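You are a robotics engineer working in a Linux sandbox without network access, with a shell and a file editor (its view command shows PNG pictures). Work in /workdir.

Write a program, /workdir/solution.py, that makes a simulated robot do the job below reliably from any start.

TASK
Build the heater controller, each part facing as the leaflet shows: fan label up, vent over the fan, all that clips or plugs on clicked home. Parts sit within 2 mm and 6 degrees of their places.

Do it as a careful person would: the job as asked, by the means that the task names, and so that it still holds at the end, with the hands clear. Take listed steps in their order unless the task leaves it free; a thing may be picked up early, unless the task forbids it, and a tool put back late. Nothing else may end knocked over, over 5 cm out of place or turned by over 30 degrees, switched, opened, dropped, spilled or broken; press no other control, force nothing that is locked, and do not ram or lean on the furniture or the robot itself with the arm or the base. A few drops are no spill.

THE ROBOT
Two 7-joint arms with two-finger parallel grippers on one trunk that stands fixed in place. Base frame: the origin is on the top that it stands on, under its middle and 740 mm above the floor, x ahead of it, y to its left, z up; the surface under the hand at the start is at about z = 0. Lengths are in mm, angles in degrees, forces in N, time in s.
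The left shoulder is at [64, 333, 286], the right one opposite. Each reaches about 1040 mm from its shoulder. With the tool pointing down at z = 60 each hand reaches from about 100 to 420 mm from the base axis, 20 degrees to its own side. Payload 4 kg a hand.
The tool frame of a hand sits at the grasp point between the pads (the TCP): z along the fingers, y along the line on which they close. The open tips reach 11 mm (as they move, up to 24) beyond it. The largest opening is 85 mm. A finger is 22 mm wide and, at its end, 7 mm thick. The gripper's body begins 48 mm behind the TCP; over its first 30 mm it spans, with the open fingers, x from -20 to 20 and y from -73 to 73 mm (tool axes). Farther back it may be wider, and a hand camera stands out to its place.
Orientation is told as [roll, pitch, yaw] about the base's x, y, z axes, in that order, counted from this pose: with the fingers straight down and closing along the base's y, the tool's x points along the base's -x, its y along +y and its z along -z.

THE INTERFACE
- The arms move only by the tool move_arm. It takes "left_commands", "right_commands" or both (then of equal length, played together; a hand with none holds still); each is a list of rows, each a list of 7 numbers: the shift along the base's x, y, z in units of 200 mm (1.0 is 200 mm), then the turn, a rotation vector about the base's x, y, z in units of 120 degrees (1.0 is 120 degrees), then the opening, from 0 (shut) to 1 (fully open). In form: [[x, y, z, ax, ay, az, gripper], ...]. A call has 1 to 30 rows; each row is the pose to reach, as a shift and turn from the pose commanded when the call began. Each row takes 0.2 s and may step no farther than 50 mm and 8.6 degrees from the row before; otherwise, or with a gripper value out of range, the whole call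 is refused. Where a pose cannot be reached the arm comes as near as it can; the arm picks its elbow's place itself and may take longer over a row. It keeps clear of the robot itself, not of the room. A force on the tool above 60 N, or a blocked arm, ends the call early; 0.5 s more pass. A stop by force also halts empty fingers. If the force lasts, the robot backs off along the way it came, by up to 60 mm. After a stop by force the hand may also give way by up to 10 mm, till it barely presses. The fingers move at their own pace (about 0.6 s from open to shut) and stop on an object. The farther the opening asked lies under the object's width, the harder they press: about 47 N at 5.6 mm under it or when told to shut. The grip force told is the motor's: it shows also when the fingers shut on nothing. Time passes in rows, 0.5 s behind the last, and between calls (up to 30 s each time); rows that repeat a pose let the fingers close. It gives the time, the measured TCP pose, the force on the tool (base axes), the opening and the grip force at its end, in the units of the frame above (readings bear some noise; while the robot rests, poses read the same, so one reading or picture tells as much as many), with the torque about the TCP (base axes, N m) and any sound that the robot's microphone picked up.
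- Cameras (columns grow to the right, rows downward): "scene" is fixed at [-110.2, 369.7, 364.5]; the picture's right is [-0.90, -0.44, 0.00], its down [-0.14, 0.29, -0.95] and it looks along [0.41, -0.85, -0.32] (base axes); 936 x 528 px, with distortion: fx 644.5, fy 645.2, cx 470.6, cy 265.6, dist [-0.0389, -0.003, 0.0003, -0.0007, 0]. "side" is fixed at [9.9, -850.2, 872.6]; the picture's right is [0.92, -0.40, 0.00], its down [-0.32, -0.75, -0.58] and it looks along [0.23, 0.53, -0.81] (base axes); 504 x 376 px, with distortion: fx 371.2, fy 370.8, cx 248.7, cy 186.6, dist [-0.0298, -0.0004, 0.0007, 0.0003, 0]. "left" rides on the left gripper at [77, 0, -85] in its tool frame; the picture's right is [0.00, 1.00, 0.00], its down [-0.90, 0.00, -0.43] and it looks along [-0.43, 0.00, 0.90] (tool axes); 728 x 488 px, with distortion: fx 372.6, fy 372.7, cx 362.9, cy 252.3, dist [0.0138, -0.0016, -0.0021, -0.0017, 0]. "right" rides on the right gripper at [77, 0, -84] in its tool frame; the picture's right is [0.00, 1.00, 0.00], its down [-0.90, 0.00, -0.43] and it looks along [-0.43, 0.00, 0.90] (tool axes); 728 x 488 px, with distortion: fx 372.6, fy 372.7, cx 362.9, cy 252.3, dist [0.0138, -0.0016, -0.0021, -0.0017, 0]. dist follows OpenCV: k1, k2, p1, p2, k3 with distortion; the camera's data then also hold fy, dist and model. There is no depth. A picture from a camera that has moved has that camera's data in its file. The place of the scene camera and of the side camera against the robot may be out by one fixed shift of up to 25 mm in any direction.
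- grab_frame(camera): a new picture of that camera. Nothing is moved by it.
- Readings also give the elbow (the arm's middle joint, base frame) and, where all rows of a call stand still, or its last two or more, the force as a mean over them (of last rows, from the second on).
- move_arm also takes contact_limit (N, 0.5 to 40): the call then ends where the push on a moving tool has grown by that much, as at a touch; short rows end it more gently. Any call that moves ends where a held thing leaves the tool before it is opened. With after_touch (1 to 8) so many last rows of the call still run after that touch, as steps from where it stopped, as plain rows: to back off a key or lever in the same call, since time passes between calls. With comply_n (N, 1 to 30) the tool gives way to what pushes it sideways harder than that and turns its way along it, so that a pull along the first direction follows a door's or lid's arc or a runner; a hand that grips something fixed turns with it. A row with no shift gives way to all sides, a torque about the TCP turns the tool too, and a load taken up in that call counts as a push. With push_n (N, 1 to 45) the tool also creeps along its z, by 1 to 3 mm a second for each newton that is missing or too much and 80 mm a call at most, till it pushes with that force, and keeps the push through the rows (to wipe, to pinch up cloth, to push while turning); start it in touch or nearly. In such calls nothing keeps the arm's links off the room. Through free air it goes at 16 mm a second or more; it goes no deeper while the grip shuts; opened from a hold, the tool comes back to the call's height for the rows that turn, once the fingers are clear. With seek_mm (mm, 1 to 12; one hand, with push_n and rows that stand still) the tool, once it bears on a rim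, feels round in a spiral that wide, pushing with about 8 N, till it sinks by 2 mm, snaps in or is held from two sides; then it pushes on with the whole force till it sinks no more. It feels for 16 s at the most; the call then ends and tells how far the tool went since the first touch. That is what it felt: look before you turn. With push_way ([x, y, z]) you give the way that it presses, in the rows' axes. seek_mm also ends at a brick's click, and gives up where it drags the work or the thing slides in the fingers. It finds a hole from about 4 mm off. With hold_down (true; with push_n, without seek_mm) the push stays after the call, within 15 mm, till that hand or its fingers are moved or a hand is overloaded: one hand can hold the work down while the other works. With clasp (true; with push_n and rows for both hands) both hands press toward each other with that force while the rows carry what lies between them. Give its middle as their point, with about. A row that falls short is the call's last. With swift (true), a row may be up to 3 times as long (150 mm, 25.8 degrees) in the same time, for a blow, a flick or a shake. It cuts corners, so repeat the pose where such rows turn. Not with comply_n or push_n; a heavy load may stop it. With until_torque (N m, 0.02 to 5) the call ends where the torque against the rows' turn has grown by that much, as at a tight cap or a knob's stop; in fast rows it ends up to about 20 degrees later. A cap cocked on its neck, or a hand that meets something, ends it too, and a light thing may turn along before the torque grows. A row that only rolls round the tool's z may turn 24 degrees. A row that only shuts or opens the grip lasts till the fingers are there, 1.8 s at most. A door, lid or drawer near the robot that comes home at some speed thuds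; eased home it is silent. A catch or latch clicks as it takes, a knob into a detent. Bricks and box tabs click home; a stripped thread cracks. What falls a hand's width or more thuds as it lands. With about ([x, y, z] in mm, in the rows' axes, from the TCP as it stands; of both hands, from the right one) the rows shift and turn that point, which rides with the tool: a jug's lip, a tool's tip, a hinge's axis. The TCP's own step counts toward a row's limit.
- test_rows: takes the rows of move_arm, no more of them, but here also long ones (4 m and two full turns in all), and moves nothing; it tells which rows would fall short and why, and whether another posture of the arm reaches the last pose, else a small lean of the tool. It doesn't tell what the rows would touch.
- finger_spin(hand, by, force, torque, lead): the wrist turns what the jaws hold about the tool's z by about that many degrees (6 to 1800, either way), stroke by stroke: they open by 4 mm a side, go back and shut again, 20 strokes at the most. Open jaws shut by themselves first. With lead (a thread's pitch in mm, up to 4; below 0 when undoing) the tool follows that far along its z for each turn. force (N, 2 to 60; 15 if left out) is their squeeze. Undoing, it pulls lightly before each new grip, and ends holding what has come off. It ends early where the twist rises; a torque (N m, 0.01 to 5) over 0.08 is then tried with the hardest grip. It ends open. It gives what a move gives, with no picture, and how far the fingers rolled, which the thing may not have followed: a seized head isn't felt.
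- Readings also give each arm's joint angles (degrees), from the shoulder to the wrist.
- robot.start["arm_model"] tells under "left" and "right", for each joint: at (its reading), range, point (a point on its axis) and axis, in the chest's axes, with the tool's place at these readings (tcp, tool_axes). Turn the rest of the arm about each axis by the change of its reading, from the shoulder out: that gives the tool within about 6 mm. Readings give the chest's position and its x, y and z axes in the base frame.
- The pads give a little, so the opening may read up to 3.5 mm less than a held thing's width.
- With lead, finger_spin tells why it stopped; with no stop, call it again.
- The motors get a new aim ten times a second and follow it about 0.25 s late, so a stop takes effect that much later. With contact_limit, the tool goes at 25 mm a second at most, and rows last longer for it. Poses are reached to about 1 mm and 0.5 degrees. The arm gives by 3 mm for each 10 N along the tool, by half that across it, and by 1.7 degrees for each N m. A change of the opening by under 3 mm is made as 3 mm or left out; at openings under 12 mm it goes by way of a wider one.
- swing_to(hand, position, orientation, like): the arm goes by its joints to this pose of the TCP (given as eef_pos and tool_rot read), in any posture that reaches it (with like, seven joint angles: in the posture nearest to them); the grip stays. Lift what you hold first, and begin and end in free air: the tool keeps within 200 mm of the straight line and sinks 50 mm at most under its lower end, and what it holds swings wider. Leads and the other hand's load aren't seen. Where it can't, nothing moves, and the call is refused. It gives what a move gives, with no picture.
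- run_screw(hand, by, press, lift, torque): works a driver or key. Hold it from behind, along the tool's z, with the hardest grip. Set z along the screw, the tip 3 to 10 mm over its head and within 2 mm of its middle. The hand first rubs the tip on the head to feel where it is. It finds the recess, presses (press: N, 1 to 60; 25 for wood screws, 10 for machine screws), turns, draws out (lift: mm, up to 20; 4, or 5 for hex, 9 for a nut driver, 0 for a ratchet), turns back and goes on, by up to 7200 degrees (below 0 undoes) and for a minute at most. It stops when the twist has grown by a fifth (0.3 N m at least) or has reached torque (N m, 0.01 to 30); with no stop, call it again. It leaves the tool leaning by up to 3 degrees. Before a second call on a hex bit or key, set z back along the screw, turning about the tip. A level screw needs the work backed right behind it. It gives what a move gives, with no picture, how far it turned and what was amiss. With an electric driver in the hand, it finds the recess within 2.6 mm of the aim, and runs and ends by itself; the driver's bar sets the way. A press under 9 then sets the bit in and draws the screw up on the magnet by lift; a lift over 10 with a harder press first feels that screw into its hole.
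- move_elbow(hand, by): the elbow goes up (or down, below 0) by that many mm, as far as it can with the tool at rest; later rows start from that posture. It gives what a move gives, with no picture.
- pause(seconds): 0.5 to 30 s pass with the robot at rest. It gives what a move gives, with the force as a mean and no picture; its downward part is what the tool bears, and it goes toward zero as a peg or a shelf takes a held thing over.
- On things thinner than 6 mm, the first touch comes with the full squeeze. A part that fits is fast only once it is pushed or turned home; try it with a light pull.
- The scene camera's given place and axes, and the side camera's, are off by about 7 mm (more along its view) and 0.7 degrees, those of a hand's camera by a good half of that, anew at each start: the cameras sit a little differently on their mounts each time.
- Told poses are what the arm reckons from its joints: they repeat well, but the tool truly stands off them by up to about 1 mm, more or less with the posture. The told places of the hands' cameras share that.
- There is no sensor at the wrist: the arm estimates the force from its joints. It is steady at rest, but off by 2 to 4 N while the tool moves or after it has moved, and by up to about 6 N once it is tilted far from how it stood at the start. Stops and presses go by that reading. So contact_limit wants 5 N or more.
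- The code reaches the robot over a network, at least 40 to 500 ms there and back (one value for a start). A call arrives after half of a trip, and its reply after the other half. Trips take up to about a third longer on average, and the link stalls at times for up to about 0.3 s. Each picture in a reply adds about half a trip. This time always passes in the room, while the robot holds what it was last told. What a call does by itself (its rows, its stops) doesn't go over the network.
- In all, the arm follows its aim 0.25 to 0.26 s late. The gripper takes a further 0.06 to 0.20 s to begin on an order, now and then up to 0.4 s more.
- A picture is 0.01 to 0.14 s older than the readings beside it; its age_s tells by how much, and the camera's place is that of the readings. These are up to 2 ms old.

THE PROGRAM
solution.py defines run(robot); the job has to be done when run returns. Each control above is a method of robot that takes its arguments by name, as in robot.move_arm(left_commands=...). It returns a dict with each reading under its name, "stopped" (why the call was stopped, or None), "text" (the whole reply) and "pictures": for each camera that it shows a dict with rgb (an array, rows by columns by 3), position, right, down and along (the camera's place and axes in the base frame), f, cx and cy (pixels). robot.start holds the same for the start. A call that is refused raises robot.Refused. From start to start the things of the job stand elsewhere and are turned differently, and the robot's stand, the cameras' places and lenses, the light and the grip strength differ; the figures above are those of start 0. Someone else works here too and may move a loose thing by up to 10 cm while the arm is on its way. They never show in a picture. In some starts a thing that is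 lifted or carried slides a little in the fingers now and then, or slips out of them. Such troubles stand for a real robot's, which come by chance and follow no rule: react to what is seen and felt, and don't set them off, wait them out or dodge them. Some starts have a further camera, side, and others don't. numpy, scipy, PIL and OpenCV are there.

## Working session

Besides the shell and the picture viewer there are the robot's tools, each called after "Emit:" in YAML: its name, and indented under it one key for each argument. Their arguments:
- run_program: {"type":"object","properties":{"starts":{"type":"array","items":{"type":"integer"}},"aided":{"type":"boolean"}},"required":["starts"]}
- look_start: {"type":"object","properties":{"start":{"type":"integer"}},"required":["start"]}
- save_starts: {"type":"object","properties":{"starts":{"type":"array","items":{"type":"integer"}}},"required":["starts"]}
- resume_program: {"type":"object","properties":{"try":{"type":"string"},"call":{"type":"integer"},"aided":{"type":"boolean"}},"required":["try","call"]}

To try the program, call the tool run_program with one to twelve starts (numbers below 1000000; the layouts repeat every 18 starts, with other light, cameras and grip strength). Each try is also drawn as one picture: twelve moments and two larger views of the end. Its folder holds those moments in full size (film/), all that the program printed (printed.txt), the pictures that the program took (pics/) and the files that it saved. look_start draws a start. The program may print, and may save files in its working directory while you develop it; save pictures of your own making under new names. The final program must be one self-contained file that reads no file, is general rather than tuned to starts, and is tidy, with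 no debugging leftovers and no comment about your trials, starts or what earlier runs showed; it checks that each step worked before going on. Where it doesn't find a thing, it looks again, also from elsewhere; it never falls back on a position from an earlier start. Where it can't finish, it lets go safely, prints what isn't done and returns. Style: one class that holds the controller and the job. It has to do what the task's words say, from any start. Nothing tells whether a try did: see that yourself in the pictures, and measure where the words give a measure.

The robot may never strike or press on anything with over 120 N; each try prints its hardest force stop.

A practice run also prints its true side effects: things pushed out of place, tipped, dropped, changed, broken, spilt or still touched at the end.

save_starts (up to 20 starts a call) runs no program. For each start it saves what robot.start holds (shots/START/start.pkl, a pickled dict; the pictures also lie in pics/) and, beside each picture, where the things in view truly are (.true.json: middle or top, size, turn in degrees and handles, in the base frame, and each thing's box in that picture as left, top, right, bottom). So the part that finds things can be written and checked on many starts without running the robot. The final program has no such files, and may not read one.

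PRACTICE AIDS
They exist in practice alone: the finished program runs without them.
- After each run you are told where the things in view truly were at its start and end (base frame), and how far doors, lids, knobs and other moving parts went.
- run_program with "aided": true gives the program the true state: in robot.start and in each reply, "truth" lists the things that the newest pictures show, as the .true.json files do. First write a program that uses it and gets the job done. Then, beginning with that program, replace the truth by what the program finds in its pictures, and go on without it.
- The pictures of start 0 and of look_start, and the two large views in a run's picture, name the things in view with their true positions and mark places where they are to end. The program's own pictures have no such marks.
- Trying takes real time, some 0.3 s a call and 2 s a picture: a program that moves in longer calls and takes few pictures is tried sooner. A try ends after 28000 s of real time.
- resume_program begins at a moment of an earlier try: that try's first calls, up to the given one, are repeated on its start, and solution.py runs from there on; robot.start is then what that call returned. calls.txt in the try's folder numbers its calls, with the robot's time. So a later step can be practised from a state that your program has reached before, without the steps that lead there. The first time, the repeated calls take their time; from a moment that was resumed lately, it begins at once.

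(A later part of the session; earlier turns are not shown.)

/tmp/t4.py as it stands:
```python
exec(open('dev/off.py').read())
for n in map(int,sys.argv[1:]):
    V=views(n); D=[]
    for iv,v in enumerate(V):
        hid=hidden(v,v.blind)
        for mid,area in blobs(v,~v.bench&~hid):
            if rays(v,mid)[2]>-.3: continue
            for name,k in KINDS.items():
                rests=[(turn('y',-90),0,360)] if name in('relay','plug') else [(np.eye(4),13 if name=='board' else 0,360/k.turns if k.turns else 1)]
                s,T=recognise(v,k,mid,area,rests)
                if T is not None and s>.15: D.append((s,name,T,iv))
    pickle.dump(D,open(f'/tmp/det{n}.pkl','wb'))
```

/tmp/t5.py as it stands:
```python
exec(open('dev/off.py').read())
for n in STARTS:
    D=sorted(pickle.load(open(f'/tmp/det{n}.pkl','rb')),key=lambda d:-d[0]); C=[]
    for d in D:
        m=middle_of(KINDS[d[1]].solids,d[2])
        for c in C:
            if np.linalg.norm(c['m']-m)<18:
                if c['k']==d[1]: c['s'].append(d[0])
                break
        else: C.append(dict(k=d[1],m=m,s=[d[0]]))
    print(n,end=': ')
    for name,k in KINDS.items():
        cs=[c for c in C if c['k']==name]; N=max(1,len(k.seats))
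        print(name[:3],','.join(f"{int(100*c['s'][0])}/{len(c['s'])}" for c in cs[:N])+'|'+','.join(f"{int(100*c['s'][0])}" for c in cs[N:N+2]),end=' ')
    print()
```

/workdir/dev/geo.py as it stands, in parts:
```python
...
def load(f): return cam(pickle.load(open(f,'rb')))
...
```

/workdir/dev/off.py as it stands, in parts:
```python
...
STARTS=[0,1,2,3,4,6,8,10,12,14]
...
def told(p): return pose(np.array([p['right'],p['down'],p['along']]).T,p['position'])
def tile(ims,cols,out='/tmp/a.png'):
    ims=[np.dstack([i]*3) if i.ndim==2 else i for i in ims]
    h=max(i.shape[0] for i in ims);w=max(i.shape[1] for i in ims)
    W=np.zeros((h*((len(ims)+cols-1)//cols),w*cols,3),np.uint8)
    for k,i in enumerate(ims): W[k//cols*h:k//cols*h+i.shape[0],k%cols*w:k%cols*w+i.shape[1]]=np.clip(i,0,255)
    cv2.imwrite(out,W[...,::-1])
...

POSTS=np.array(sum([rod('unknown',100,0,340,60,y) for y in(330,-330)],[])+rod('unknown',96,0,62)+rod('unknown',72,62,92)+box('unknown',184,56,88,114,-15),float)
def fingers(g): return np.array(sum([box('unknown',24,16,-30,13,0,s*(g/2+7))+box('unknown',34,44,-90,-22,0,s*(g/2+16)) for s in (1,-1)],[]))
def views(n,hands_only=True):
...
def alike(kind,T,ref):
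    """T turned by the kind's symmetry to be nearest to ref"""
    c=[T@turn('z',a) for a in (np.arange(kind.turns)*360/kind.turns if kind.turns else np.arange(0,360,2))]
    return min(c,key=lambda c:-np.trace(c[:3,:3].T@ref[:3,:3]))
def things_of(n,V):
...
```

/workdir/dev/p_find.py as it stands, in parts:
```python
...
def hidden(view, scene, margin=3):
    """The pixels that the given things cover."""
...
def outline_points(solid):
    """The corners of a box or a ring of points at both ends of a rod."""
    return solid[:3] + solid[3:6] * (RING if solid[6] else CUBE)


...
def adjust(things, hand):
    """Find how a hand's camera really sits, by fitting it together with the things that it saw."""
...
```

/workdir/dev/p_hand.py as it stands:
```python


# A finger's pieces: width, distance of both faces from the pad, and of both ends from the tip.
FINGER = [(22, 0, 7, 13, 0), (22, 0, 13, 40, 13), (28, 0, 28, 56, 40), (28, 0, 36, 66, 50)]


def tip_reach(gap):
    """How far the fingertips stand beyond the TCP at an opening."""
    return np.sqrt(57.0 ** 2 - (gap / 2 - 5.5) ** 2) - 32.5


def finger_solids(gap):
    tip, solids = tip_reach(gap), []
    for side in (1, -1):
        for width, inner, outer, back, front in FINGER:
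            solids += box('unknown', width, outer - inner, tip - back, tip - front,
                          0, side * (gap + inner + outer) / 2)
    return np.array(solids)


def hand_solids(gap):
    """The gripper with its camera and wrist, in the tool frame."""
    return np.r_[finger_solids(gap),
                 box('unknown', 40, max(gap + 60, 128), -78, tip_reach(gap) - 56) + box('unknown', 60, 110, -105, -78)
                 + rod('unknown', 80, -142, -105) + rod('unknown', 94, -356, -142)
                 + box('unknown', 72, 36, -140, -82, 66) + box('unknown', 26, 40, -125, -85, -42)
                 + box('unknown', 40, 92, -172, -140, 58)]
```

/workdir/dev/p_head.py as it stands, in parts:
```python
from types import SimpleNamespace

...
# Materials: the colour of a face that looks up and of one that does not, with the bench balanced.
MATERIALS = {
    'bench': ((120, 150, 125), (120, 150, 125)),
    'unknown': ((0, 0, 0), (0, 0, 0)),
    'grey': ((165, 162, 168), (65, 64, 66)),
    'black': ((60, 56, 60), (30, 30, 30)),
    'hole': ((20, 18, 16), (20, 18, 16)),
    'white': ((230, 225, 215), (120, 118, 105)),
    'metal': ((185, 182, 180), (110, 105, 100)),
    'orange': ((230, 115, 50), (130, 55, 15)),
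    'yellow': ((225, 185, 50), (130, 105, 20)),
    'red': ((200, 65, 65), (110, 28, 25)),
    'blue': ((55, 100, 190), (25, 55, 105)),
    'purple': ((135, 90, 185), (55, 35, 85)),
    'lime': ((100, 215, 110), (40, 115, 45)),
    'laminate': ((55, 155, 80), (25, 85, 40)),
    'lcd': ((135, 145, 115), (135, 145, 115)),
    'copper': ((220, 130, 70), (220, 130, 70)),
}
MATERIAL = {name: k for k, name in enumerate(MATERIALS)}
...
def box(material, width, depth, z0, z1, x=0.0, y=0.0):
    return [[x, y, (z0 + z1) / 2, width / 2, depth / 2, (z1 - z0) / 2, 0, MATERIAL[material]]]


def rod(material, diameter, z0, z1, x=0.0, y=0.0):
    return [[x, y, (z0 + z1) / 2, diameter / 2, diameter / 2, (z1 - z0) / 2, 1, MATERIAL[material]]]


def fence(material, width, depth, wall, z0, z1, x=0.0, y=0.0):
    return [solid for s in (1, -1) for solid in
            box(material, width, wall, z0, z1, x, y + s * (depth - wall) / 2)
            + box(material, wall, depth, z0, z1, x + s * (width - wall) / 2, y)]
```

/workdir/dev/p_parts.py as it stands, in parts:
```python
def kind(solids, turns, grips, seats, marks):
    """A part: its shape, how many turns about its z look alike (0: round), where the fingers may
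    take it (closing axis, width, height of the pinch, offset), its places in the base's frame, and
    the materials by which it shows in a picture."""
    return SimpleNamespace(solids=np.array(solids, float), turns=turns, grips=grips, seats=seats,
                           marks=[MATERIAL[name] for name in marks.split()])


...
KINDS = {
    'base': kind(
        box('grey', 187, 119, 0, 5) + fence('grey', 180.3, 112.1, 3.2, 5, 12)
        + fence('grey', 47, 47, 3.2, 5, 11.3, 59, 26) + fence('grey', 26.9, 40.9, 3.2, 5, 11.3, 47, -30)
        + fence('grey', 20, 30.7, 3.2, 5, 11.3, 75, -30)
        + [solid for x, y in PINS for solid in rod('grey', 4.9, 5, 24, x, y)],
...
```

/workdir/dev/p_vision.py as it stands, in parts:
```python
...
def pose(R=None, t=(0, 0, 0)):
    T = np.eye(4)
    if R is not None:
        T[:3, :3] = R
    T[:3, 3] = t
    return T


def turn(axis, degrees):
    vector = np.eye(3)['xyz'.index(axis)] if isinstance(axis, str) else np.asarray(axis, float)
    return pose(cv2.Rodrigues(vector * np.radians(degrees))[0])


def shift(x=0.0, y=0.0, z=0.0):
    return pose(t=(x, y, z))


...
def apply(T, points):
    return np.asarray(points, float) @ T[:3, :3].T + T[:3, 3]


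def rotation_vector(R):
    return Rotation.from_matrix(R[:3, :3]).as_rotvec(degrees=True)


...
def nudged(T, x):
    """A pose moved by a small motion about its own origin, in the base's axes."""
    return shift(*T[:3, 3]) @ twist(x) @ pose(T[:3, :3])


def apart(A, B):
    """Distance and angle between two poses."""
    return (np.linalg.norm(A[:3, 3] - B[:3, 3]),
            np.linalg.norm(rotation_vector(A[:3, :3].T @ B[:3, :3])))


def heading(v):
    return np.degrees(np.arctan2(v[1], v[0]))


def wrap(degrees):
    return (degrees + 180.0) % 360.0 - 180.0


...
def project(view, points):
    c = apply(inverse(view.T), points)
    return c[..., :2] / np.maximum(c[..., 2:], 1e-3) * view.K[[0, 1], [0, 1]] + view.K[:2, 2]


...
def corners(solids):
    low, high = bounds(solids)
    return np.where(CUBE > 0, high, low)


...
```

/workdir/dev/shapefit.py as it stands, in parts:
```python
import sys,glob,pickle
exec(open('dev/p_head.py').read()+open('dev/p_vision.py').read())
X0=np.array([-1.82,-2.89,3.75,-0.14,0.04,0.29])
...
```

```bash
cd /workdir && python3 - <<'EOF'
import re
s=open('dev/p_head.py').read()
new="""MATERIALS = {
    'bench': ((120, 150, 125), (120, 150, 125)),
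    'unknown': ((0, 0, 0), (0, 0, 0)),
    'grey': ((160, 161, 160), (56, 57, 57)),
    'black': ((55, 55, 55), (24, 28, 24)),
    'hole': ((35, 25, 20), (25, 20, 16)),
    'white': ((235, 232, 220), (86, 90, 76)),
    'metal': ((205, 202, 195), (92, 88, 78)),
    'orange': ((222, 124, 62), (80, 40, 14)),
    'yellow': ((231, 200, 62), (80, 70, 19)),
    'red': ((209, 67, 58), (68, 26, 20)),
    'blue': ((76, 120, 193), (31, 50, 72)),
    'purple': ((140, 105, 178), (38, 29, 54)),
    'lime': ((125, 222, 128), (38, 88, 43)),
    'laminate': ((60, 146, 79), (20, 55, 28)),
    'lcd': ((145, 154, 128), (145, 154, 128)),
    'copper': ((217, 143, 77), (217, 143, 77)),
}"""
s=re.sub(r"MATERIALS = \{.*?\n\}",new,s,flags=re.S)
open('dev/p_head.py','w').write(s)
EOF
(python3 /tmp/t4.py 0 1 2 3 4 & python3 /tmp/t4.py 6 8 10 12 14; wait); sed -i 's/<18:/<28:/' /tmp/t5.py; python3 /tmp/t5.py
cat > /tmp/t8.py <<'EOF'
exec(open('dev/off.py').read())
CELL=3.; ORG=np.array([-300,-1150.]); SH=(400,766)
G=np.stack(np.meshgrid(np.arange(SH[0]),np.arange(SH[1]),indexing='ij'),-1)*CELL+ORG
ims=[]
for n in STARTS:
    V=views(n); th=things_of(n,V)
    for h in('left','right'): 
        M=adjust(th,h)
        for v in V:
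            if v.hand==h: v.T=v.told@M
    free=np.zeros(SH,bool); taken=np.zeros(SH,bool)
    for v in V:
        hid=hidden(v,v.blind+[(t.kind.solids,t.T) for t in th],3)
        b=cv2.morphologyEx(v.bench.astype(np.uint8),cv2.MORPH_OPEN,np.ones((3,3),np.uint8))
        _,lab,st,_=cv2.connectedComponentsWithStats(b,connectivity=4); b=(b>0)&(st[lab,4]>3000)
        code=np.where(hid,0,np.where(b,1,2)).astype(np.uint8)
        P=np.dstack([G,np.zeros(SH)]); px=project(v,P).astype(np.float32)
        c=cv2.remap(code,px,None,cv2.INTER_NEAREST)
        free|=c==1; taken|=c==2
    im=np.zeros(SH+(3,),np.uint8); im[taken]=(200,80,80); im[free]=(120,150,125)
    for t in th:
        p=((apply(t.T,corners(t.kind.solids))[:,1::-1]-ORG[::-1])/CELL).astype(np.int32); cv2.polylines(im,[cv2.convexHull(p)],True,(255,255,0))
    ims.append(cv2.resize(im[::-1,::-1],None,fx=.65,fy=.65,interpolation=cv2.INTER_AREA))
tile(ims,3)
EOF
python3 /tmp/t8.py
```

```text
0: bas 87/7|18 spa 72/6,71/5,71/3,65/6| boa 61/7| cli 87/5,85/4,85/8,82/3| rel 83/3,82/7|38 rad 72/7| plu 82/2|21,20 fan 79/4| sen 72/4|51,45 pow 74/6| hoo 76/5|34,33 dis 80/8|25,23 kno 87/7,80/4|62,49 
1: bas 80/6|23,15 spa 69/4,68/7,66/5,64/7| boa 62/7| cli 84/6,82/6,81/7,80/6| rel 82/4,76/3| rad 75/6| plu 75/7|21 fan 77/4| sen 78/2|47,40 pow 74/3| hoo 74/4|34,17 dis 76/7|30,28 kno 88/8,86/6|58,46 
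2: bas 78/6|18 spa 68/7,67/7,64/6,38/2| boa 65/8| cli 87/8,86/9,86/5,83/8| rel 76/7,72/6|30 rad 64/5| plu 65/8|32 fan 74/3|26 sen 77/5|45,28 pow 72/3| hoo 73/4|26,18 dis 73/5|23,19 kno 88/8,84/9|71,57 
3: bas 83/6|24,16 spa 67/7,66/9,63/8,62/4| boa 63/8|18 cli 87/7,85/8,84/4,79/8| rel 81/4,75/6| rad 69/6| plu 75/8|25,23 fan 79/8|36 sen 70/4|37,33 pow 73/4| hoo 75/6|21,19 dis 71/9|56,37 kno 83/2,82/7|65,59 
4: bas 86/6| spa 65/4,65/6,64/3,60/5| boa 59/4| cli 85/3,83/6,80/5,80/4|73 rel 76/4,75/3| rad 64/5| plu 61/3| fan 79/2|24,18 sen 79/3|40,35 pow 80/4| hoo 82/6|38 dis 74/8|29,29 kno 86/5,83/4|66,52 
6: bas 80/7|15 spa 70/5,65/4,63/5,62/2| boa 63/5| cli 86/5,83/5,82/5,81/5| rel 82/3,78/5| rad 66/4|28 plu 71/4| fan 57/4| sen 75/5|47 pow 82/5| hoo 71/3|35,19 dis 71/6|24,19 kno 84/3,82/4|59,52 
8: bas 78/8|21,21 spa 71/6,68/5,67/7,66/9| boa 62/7| cli 86/7,85/7,85/8,84/7| rel 75/8,72/5|20 rad 64/6| plu 68/4|20,20 fan 81/4|19 sen 70/4|48,18 pow 83/6| hoo 78/4|33,21 dis 76/5|33,24 kno 88/7,87/7|67,59 
10: bas 90/8| spa 69/6,66/3,64/4,63/4| boa 63/7| cli 84/4,83/6,83/4,82/6| rel 81/5,76/7|21 rad 60/3| plu 74/8|27,24 fan 83/3|48 sen 80/6|43,30 pow 76/4| hoo 67/5|40,37 dis 71/5|28,26 kno 87/4,85/8|70,54 
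12: bas 79/4|18,16 spa 68/3,64/2,62/8,62/3| boa 59/5| cli 86/2,85/7,83/4,83/4| rel 80/5,73/5| rad 68/6| plu 77/8| fan 76/3|32,20 sen 79/3|45,42 pow 79/1| hoo 73/4|39,23 dis 75/4|40,26 kno 85/4,79/3|70,58 
14: bas 84/7|23 spa 67/3,66/6,65/4,63/4| boa 63/7| cli 86/6,84/4,82/5,81/8| rel 76/6,72/6|23,18 rad 66/2| plu 70/5|22,16 fan 69/3|52,32 sen 74/2|45,35 pow 75/3| hoo 68/5|35 dis 73/7|25,23 kno 86/6,86/7|61,47 
```

View /tmp/a.png

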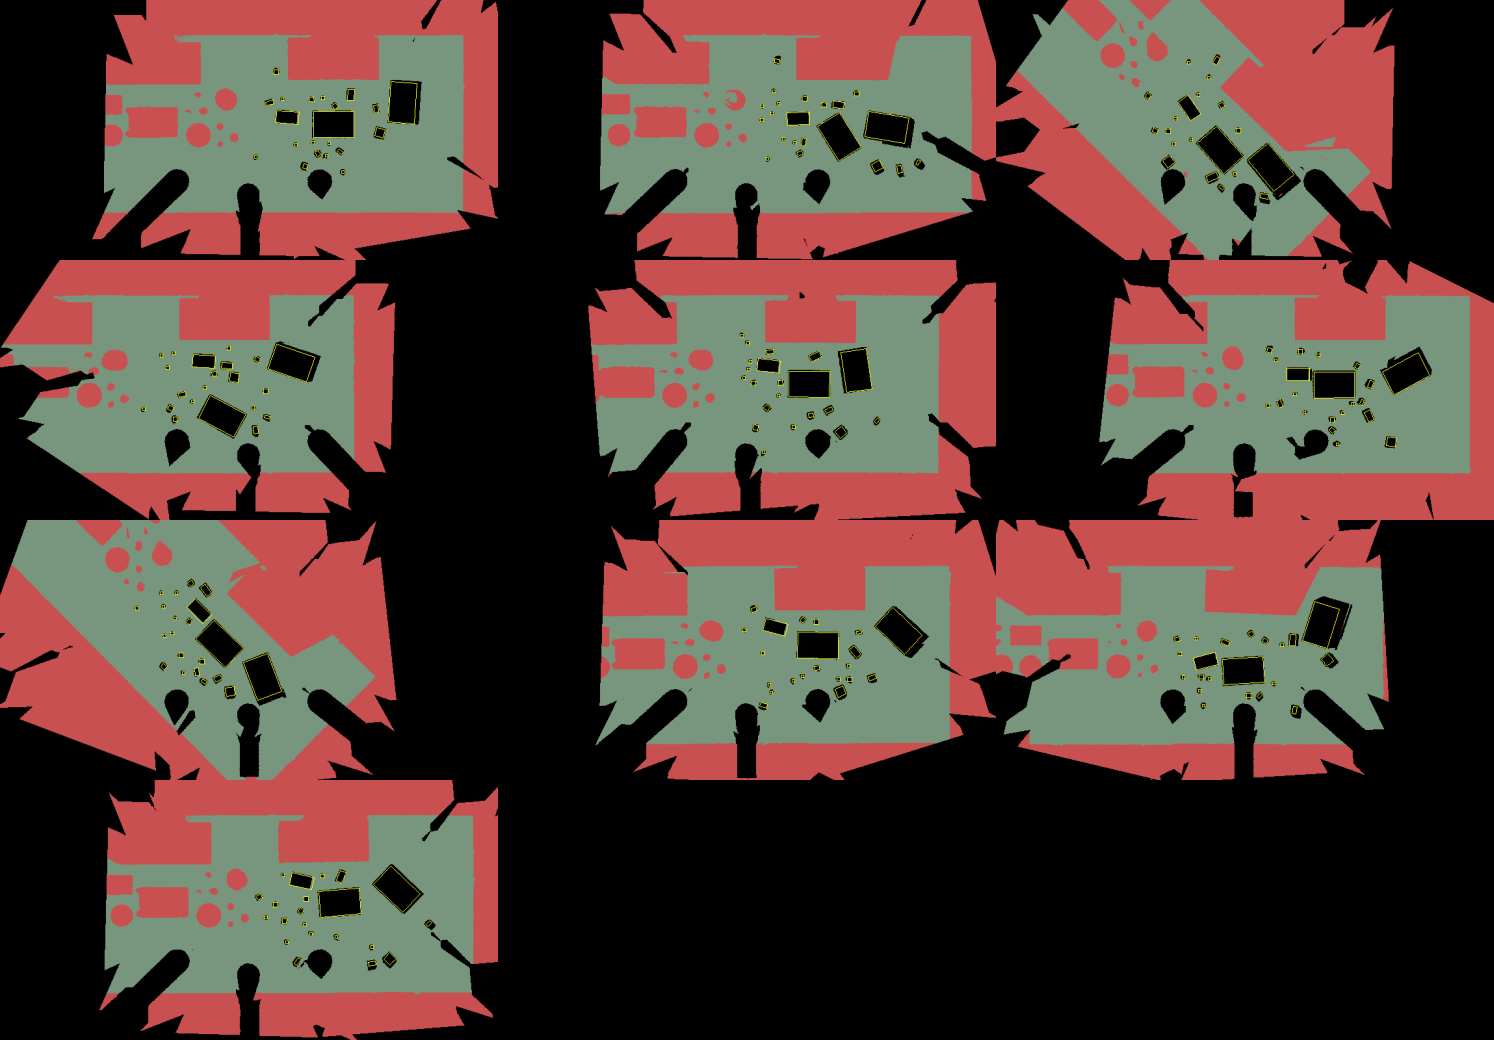

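```bash
cd /workdir
python3 - <<'EOF'
import pickle,numpy as np
for l in (0,2,7,13):
    s=pickle.load(open(f'/workdir/shots/{l}/start.pkl','rb')); m=s['arm_model']
    if l==0: print(list(s.keys())); print(m['right'])
    print(s['chest position'], s['chest axes'][0])
EOF
cat runs/004_start0/printed.txt | grep -i -m6 "stop"| cut -c1-420
```

```text
['stopped', 'text', 't', 'left_eef_pos', 'left_tool_rot', 'left_force', 'left_torque', 'left_finger_gap', 'left_grasp_force', 'left_joint angles', 'left_elbow', 'right_eef_pos', 'right_tool_rot', 'right_force', 'right_torque', 'right_finger_gap', 'right_grasp_force', 'right_joint angles', 'right_elbow', 'chest position', 'chest axes', 'pictures', 'arm_model']
{'at': [-17.86, 29.3, 27.63, 78.57, -13.55, 75.35, -134.09], 'range': [[-175.0, 175.0], [-126.0, 126.0], [-175.0, 175.0], [2.0, 145.0], [-175.0, 175.0], [-117.0, 117.0], [-175.0, 175.0]], 'point': [[60.0, -330.0, -128.3], [58.4, -335.1, 0.0], [154.4, -372.8, 183.5], [256.6, -399.8, 365.5], [401.2, -540.0, 311.5], [472.7, -613.4, 284.8], [472.8, -613.4, 117.4]], 'axis': [[0.0, 0.0, 1.0], [0.3068, 0.9518, 0.0], [-0.4658, 0.1501, -0.8721], [0.6567, 0.7192, -0.2269], [-0.6737, 0.6947, 0.2522], [0.7178, 0.6962, -0.0002], [-0.0004, 0.0007, 1.0]], 'slides': [False, False, False, False, False, False, False], 'tcp': [472.9, -613.5, -24.7], 'tool_axes': [[-1.0, -0.0007, -0.0004], [-0.0007, 1.0, -0.0007], [0.0004, -0.0007, -1.0]]}
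[-0.1, -0.1, 285.7] [1.0, -0.0004, 0.0]
[0.0, -0.1, 285.7] [1.0, 0.0, 0.0]
[0.1, -0.1, 285.9] [1.0, -0.0004, 0.0]
[-0.0, 0.1, 286.0] [1.0, -0.0004, 0.0]
```

```bash
cd /workdir && cat > dev/p_parts.py <<'EOF'


def kind(solids, host, seats, turns, grips, tip, entry, floor=0.0, centre=0.0):
    """A part. Its seats are told in its host's frame; turns is how many turns about its z look alike.
    grips maps the directions in which the fingers may close to its width; they meet it at x = centre,
    their tips at height tip and above floor. entry is how far above a seat it first touches."""
    return SimpleNamespace(solids=np.array(solids, float), host=host, seats=seats, turns=turns, grips=grips,
                           point=np.array([centre, 0.0, tip]), entry=entry, floor=floor)


def all_round(width):
    return dict.fromkeys(range(0, 360, 15), width)


def two_ways(along_x, along_y):
    return {0: along_x, 90: along_y, 180: along_x, 270: along_y}


def one_way(along_y):
    return {90: along_y, 270: along_y}


ROUND = 360
PINS = [(x, y) for x in (-73, 17) for y in (21, -21)]
HOLES = [(x + 28, y) for x, y in PINS]
SHAFTS = [(-62, -30), (62, -30)]
# The parts in the leaflet's order. The base's x points to the fan, its y away from the front.
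KINDS = {
    'base': kind(
        box('grey', 187, 119, 0, 5) + fence('grey', 180.3, 112.1, 3.2, 5, 12)
        + fence('grey', 47, 47, 3.2, 5, 11.3, 59, 26) + fence('grey', 26.9, 40.9, 3.2, 5, 11.3, 47, -30)
        + fence('grey', 20, 30.7, 3.2, 5, 11.3, 75, -30)
        + [solid for x, y in PINS for solid in rod('grey', 4.9, 5, 24, x, y)],
        None, [], 1, {}, tip=0, entry=0),
    'spacer': kind(
        rod('orange', 12, 0, 10) + rod('hole', 5.3, -0.05, 10.05),
        'base', [(x, y, 5) for x, y in PINS], ROUND, all_round(12), tip=3.5, entry=20),
    'board': kind(
        box('laminate', 104, 56, 0, 2)
        + fence('black', 17.2, 21.1, 2.4, 2, 8.7, -29) + fence('black', 17.2, 21.1, 2.4, 2, 8.7, -9)
        + fence('black', 19.3, 33.1, 2.4, 2, 8.7, 12) + fence('lime', 14.2, 25.2, 2.4, 2, 8.7, 30.6)
        + [solid for x, y in HOLES for solid in rod('hole', 5.7, -0.05, 2.05, x, y)],
        'base', [(-28, 0, 15)], 1, one_way(33.1), tip=3.5, entry=10, floor=2, centre=11),
    'clip': kind(
        rod('yellow', 13, 0, 11.5) + rod('hole', 5, -0.05, 0),
        'base', [(x, y, 17) for x, y in PINS], ROUND, all_round(13), tip=4, entry=8),
    'relay': kind(
        box('black', 12, 16, 0, 7) + box('blue', 16, 19, 7, 22),
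        'board', [(-29, 0, 2), (-9, 0, 2)], 2, two_ways(16, 19), tip=13.5, entry=7),
    'radio': kind(
        box('black', 14, 28, 0, 7.5) + box('red', 18, 34, 7.5, 9.1) + box('metal', 16, 18, 9.1, 17, 0, -5)
        + box('copper', 14, 9, 9.1, 9.2, 0, 11),
        'board', [(12, 0, 2)], 1, two_ways(18, 34), tip=4, entry=7),
    'plug': kind(
        box('black', 9, 20, 0, 7) + box('lime', 12, 22, 7, 20),
        'board', [(30.6, 0, 2)], 2, two_ways(12, 22), tip=13.5, entry=7),
    'fan': kind(
        box('black', 40, 40, 0, 20) + rod('white', 15.6, 20, 20.1),
        'base', [(59, 26, 5)], 4, two_ways(40, 40), tip=9.5, entry=7),
    'sensor': kind(
        box('white', 13, 24, 0, 24),
        'base', [(75, -30, 5)], 2, two_ways(13, 24), tip=11, entry=7),
    'power': kind(
        box('purple', 20, 34, 0, 21) + box('white', 13, 28, 21, 21.1),
        'base', [(47, -30, 5)], 2, two_ways(20, 34), tip=10, entry=7),
    'hood': kind(
        box('black', 187, 119, 0, 42) + fence('black', 56.4, 34.5, 3, 42, 50)
        + fence('white', 46.3, 42.3, 1.7, 42, 42.1, 61, 26)
        + [solid for x, y in SHAFTS for solid in rod('metal', 10, 42, 44, x, y) + rod('metal', 5.7, 44, 52, x, y)],
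        'base', [(0, 0, 5)], 1, two_ways(56.4, 34.5), tip=43.5, entry=7, floor=42),
    'display': kind(
        box('white', 50, 28, 0, 19) + box('lcd', 44, 22, 19, 19.1) + box('black', 44, 8, 19, 19.12, 0, -7),
        'hood', [(0, 0, 42)], 1, two_ways(50, 28), tip=10.5, entry=8),
    'knob': kind(
        rod('red', 20, 0, 14) + rod('hole', 6, -0.05, 0),
        'hood', [(x, y, 44) for x, y in SHAFTS], ROUND, all_round(20), tip=4, entry=8),
}
# The board is handed over on a block, and the relays and the plug on their sides.
BOARD_REST = np.array(box('unknown', 100, 52, -13, 0))
LYING = ('relay', 'plug')
EOF
cat > dev/p_hand.py <<'EOF'

# ---------------------------------------------------------------- the robot's shape and reach

SHOULDERS = {'left': np.array([60.0, 330, 286]), 'right': np.array([60.0, -330, 286])}
UPPER_ARM, FOREARM, WRIST = 420.8, 314.3, 309.5
POSTS = np.array(rod('unknown', 100, 0, 340, 60, 330) + rod('unknown', 100, 0, 340, 60, -330)
                 + rod('unknown', 94, 0, 62) + rod('unknown', 72, 62, 92) + box('unknown', 182, 54, 88, 114, -15)
                 + box('unknown', 110, 44, 114, 420, -105))
DOWN = pose(np.diag([-1.0, 1.0, -1.0]))
# A finger's pieces: width, thickness, and the distances of both ends from the tip.
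FINGER = [(22, 7, 0, 13), (22, 13, 13, 40), (28, 28, 40, 56), (28, 36, 50, 66)]


def tip_reach(gap):
    """How far the fingertips stand beyond the TCP at an opening."""
    return np.sqrt(57.0 ** 2 - (gap / 2 - 5.5) ** 2) - 32.5


def finger_solids(gap):
    tip = tip_reach(gap)
    return np.array([box('unknown', width, thick, tip - back, tip - front, 0, side * (gap + thick) / 2)[0]
                     for width, thick, front, back in FINGER for side in (1, -1)])


def skin(solid, spacing):
    """Points all over a solid's surface."""
    steps = [np.linspace(-1, 1, int(np.ceil(2 * half / spacing)) + 1) for half in solid[3:6]]
    unit = np.stack(np.meshgrid(*steps), -1).reshape(-1, 3)
    unit = unit[np.abs(unit).max(1) == 1]
    if solid[6]:
        unit[:, :2] /= np.maximum(np.linalg.norm(unit[:, :2], axis=1, keepdims=True), 1)
    return solid[:3] + unit * solid[3:6]


@lru_cache(maxsize=None)
def hand_points(gap):
    """The surface of the gripper with its camera and wrist, in the tool frame."""
    body = (box('unknown', 42, max(gap + 62, 130), -78, tip_reach(gap) - 55) + box('unknown', 62, 112, -105, -77)
            + rod('unknown', 84, -142, -103) + rod('unknown', 98, -358, -140)
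            + box('unknown', 74, 38, -140, -79, 67) + box('unknown', 28, 42, -125, -82, -42)
            + box('unknown', 42, 94, -172, -138, 59))
    spacings = [2.5] * 2 + [4] * 2 + [7] * 4 + [14] * len(body)
    return np.concatenate([skin(s, d) for s, d in zip(np.r_[finger_solids(gap), body], spacings)])


def stance(position, yaw, tilt=0.0):
    """A tool pose; tilt leans the hand about the line on which it closes, raising its camera."""
    return shift(*position) @ turn('z', yaw) @ DOWN @ turn('y', tilt)


def yaw_of(T):
    return heading(T[:3, 1]) - 90


def tilt_of(T):
    return np.degrees(np.arctan2(T[2, 0], -T[2, 2]))


def wrist_of(hand, T):
    """The wrist as seen from the shoulder, and the hand's roll from the middle of its range."""
    wrist = T[:3, 3] - WRIST * T[:3, 2] - SHOULDERS[hand]
    return wrist, wrap(yaw_of(T) - heading(wrist) - 180)


def strain(hand, T):
    """A cost that grows near the ends of the arm's range and is infinite beyond them."""
    wrist, roll = wrist_of(hand, T)
    span, out = np.linalg.norm(wrist), np.hypot(*wrist[:2])
    if not 246 < span < 730 or out < 150 or abs(roll) > 166 or abs(heading(wrist)) > 140:
        return np.inf
    rise = np.arctan2(wrist[2], out) + np.arccos((UPPER_ARM ** 2 + span ** 2 - FOREARM ** 2) / (2 * UPPER_ARM * span))
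    forearm = wrist - UPPER_ARM * np.append(np.cos(rise) * wrist[:2] / out, np.sin(rise))
    bend = np.degrees(np.arccos(np.clip(forearm @ T[:3, 2] / FOREARM, -1, 1)))
    if bend > 114:
        return np.inf
    return (max(0, 275 - span) / 12 + max(0, span - 695) / 15 + max(0, abs(roll) - 135) / 20
            + max(0, bend - 100) / 10 + abs(roll) / 900)


def line(A, B, step=40.0):
    """Poses along the straight way from A to B, a row apart."""
    distance, angle = apart(A, B)
    count = int(max(distance / step, angle / 7.8)) + 1
    motion = np.r_[B[:3, 3] - A[:3, 3], rotation_vector(B[:3, :3] @ A[:3, :3].T)]
    return [nudged(A, motion * k / count) for k in range(1, count + 1)]


def sweep(hand, A, B):
    """Poses from A to B round the shoulder, turning the hand the way that its range allows."""
    ends = []
    for T in (A, B):
        wrist, roll = wrist_of(hand, T)
        out = T[:3, 3] - SHOULDERS[hand]
        ends.append(np.array([np.hypot(*out[:2]), heading(out), T[2, 3], heading(wrist) + roll + 180, tilt_of(T)]))
    a, change = ends[0], ends[1] - ends[0]
    length = np.linalg.norm([change[0], np.radians(change[1]) * max(a[0], ends[1][0]), change[2]])
    count = int(max(length / 42, np.hypot(*change[3:]) / 7.6)) + 1
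    poses = []
    for k in range(1, count + 1):
        radius, azimuth, z, yaw, tilt = a + change * k / count
        poses.append(stance(round_shoulder(hand, radius, azimuth, z), yaw, tilt))
    return poses


def round_shoulder(hand, radius, azimuth, z):
    return np.append(SHOULDERS[hand][:2] + radius * turn('z', azimuth)[:2, 0], z)


def grasps(kind, T, tilts):
    """Tool poses that take a part as it lies: closing direction, tilt, width and pose."""
    level = max(0.0, apply(T, corners(kind.solids))[:, 2].min()) + (kind.floor if T[2, 2] > 0.9 else 0)
    point = apply(T, kind.point)
    for direction, width in kind.grips.items():
        closing = (T @ turn('z', direction))[:3, 0]
        if abs(closing[2]) > 0.12:
            continue
        for tilt in tilts:
            P = stance(point, heading(closing) - 90, tilt)
            # A leaning finger slides along its end, and then rises, till its low corner is clear.
            sine = abs(P[2, 0])
            lack = max(0.0, level + 1.4 + 11 * sine - point[2])
            slide = min(6.0, lack / max(sine, 1e-6)) if abs(tilt) > 20 else 0.0
            yield direction, tilt, width, (shift(z=lack - slide * sine) @ P
                                           @ shift(np.sign(tilt) * slide, 0, -tip_reach(width)))


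# ---------------------------------------------------------------- the lie of the land

CELL, GRID_CORNER, GRID_SHAPE = 1.5, np.array([-330.0, -1200.0]), (840, 1600)
MARGINS = (1, 2, 4, 8)


def grid_points(every):
    """Points on the bench in the middle of blocks of the height map's cells."""
    i, j = np.meshgrid(*(np.arange(0, n, every) + (every - 1) / 2 for n in GRID_SHAPE), indexing='ij')
    return np.dstack([GRID_CORNER[0] + CELL * i, GRID_CORNER[1] + CELL * j, 0 * i])


def foreign_heights(views, scene):
    """A height map of all that is neither bench nor a known thing: other work, leaflets, the wall."""
    points = grid_points(4)
    free, taken = np.zeros((2,) + points.shape[:2], bool)
    for view in views:
        bench = cv2.morphologyEx(view.bench.astype(np.uint8), cv2.MORPH_OPEN, np.ones((3, 3), np.uint8))
        _, labels, stats, _ = cv2.connectedComponentsWithStats(bench, connectivity=4)
        verdict = np.where((bench > 0) & (stats[labels, 4] > 3000), 1, 2) * ~hidden(view, view.blind + scene, 4)
        verdict = cv2.remap(verdict.astype(np.uint8), project(view, points).astype(np.float32), None,
                            cv2.INTER_NEAREST)
        free |= verdict == 1
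        taken |= verdict == 2
    taken &= ~free
    # The bench is narrowest from its front to the wall, and leaflets lean back that way.
    _, labels, stats, _ = cv2.connectedComponentsWithStats(free.astype(np.uint8))
    top = points[labels == 1 + stats[1:, 4].argmax()]
    back = min((turn('z', a)[:3, 0] for a in range(-88, 90)), key=lambda u: np.ptp(top @ u))
    _, labels, stats, _ = cv2.connectedComponentsWithStats(taken.astype(np.uint8))
    large = taken & (stats[labels, 4] * (4 * CELL) ** 2 > 50000) & (points @ back > 150)
    heights, run = np.where(taken & ~large, 60.0, 0.0), large
    for step in range(1, 28):
        heights[run] = 20 + 2.0 * 4 * CELL * step
        i, j = np.round(back[:2] * step).astype(int)
        run = run & ~np.roll(free, (i, j), (0, 1))
    heights = np.minimum(heights, 305)
    heights[points @ back > (top @ back).max()] = 2000
    heights = cv2.dilate(heights.astype(np.float32), np.ones((3, 3), np.uint8))
    return cv2.resize(heights, GRID_SHAPE[::-1], interpolation=cv2.INTER_NEAREST), free


def terrain(ground, scene):
    """Height maps of the ground with things on it, grown sideways by each of the margins."""
    outlines = [apply(T, outline_points(solid)) for solids, T in scene for solid in solids]
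    heights = np.zeros_like(ground)
    for points in sorted(outlines, key=lambda p: p[:, 2].max()):
        cells = np.round((points[:, :2] - GRID_CORNER)[:, ::-1] / CELL * 16).astype(np.int32)
        cv2.fillConvexPoly(heights, cv2.convexHull(cells), float(points[:, 2].max()), shift=4)
    maps, heights = [], np.maximum(heights, ground)
    for step in range(1, MARGINS[-1] + 1):
        if step > 1:
            heights = cv2.dilate(heights, cv2.getStructuringElement(cv2.MORPH_RECT if step % 2 else cv2.MORPH_CROSS, (3, 3)))
        if step in MARGINS:
            maps.append(heights)
    return maps


def room(maps, points, above=0.8):
    """With how many of the margins the points stay over the terrain."""
    i, j = np.clip(np.round((points[:, :2] - GRID_CORNER) / CELL), 0, np.array(GRID_SHAPE) - 1).astype(int).T
    return next((k for k, heights in enumerate(maps) if (points[:, 2] < heights[i, j] + above).any()), len(maps))
EOF
sed -i 's/^from types import SimpleNamespace/from functools import lru_cache\nfrom types import SimpleNamespace/' dev/p_head.py
python3 - <<'EOF'
s=open('/workdir/dev/off.py').read()
s=s.replace("POSTS=np.array(sum","_P=np.array(sum")
open('/workdir/dev/off.py','w').write(s)
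EOF
cat > /tmp/t9.py <<'EOF'
exec(open('dev/off.py').read())
ims=[]
for n in STARTS:
    V=views(n); th=things_of(n,V)
    for h in('left','right'): 
        M=adjust(th,h)
        for v in V:
            if v.hand==h: v.T=v.told@M
    sc=[(t.kind.solids,t.T) for t in th]
    t=time.time(); g,free=foreign_heights(V,sc); t1=time.time(); m=terrain(g,sc+[(POSTS,np.eye(4))]); print(t1-t,time.time()-t1)
    pickle.dump((g,free,[(t.name,t.T) for t in th]),open(f'/tmp/world{n}.pkl','wb'))
    im=cv2.applyColorMap(np.clip(np.sqrt(m[0]/340)*255,0,255).astype(np.uint8),cv2.COLORMAP_TURBO)[...,::-1]
    ims.append(cv2.resize(im[::-1,::-1],None,fx=.3,fy=.3,interpolation=cv2.INTER_AREA))
tile(ims,3); print(len(hand_points(20)))
EOF
python3 /tmp/t9.py
```

```text
0.11136317253112793 0.02897357940673828
0.10678577423095703 0.010645151138305664
0.1122579574584961 0.010113239288330078
0.10747671127319336 0.00975799560546875
0.10691308975219727 0.00890803337097168
0.12046003341674805 0.009781599044799805
0.11363697052001953 0.01085209846496582
0.11184191703796387 0.010313749313354492
0.10211372375488281 0.008455753326416016
0.1051175594329834 0.008824825286865234
2444
```

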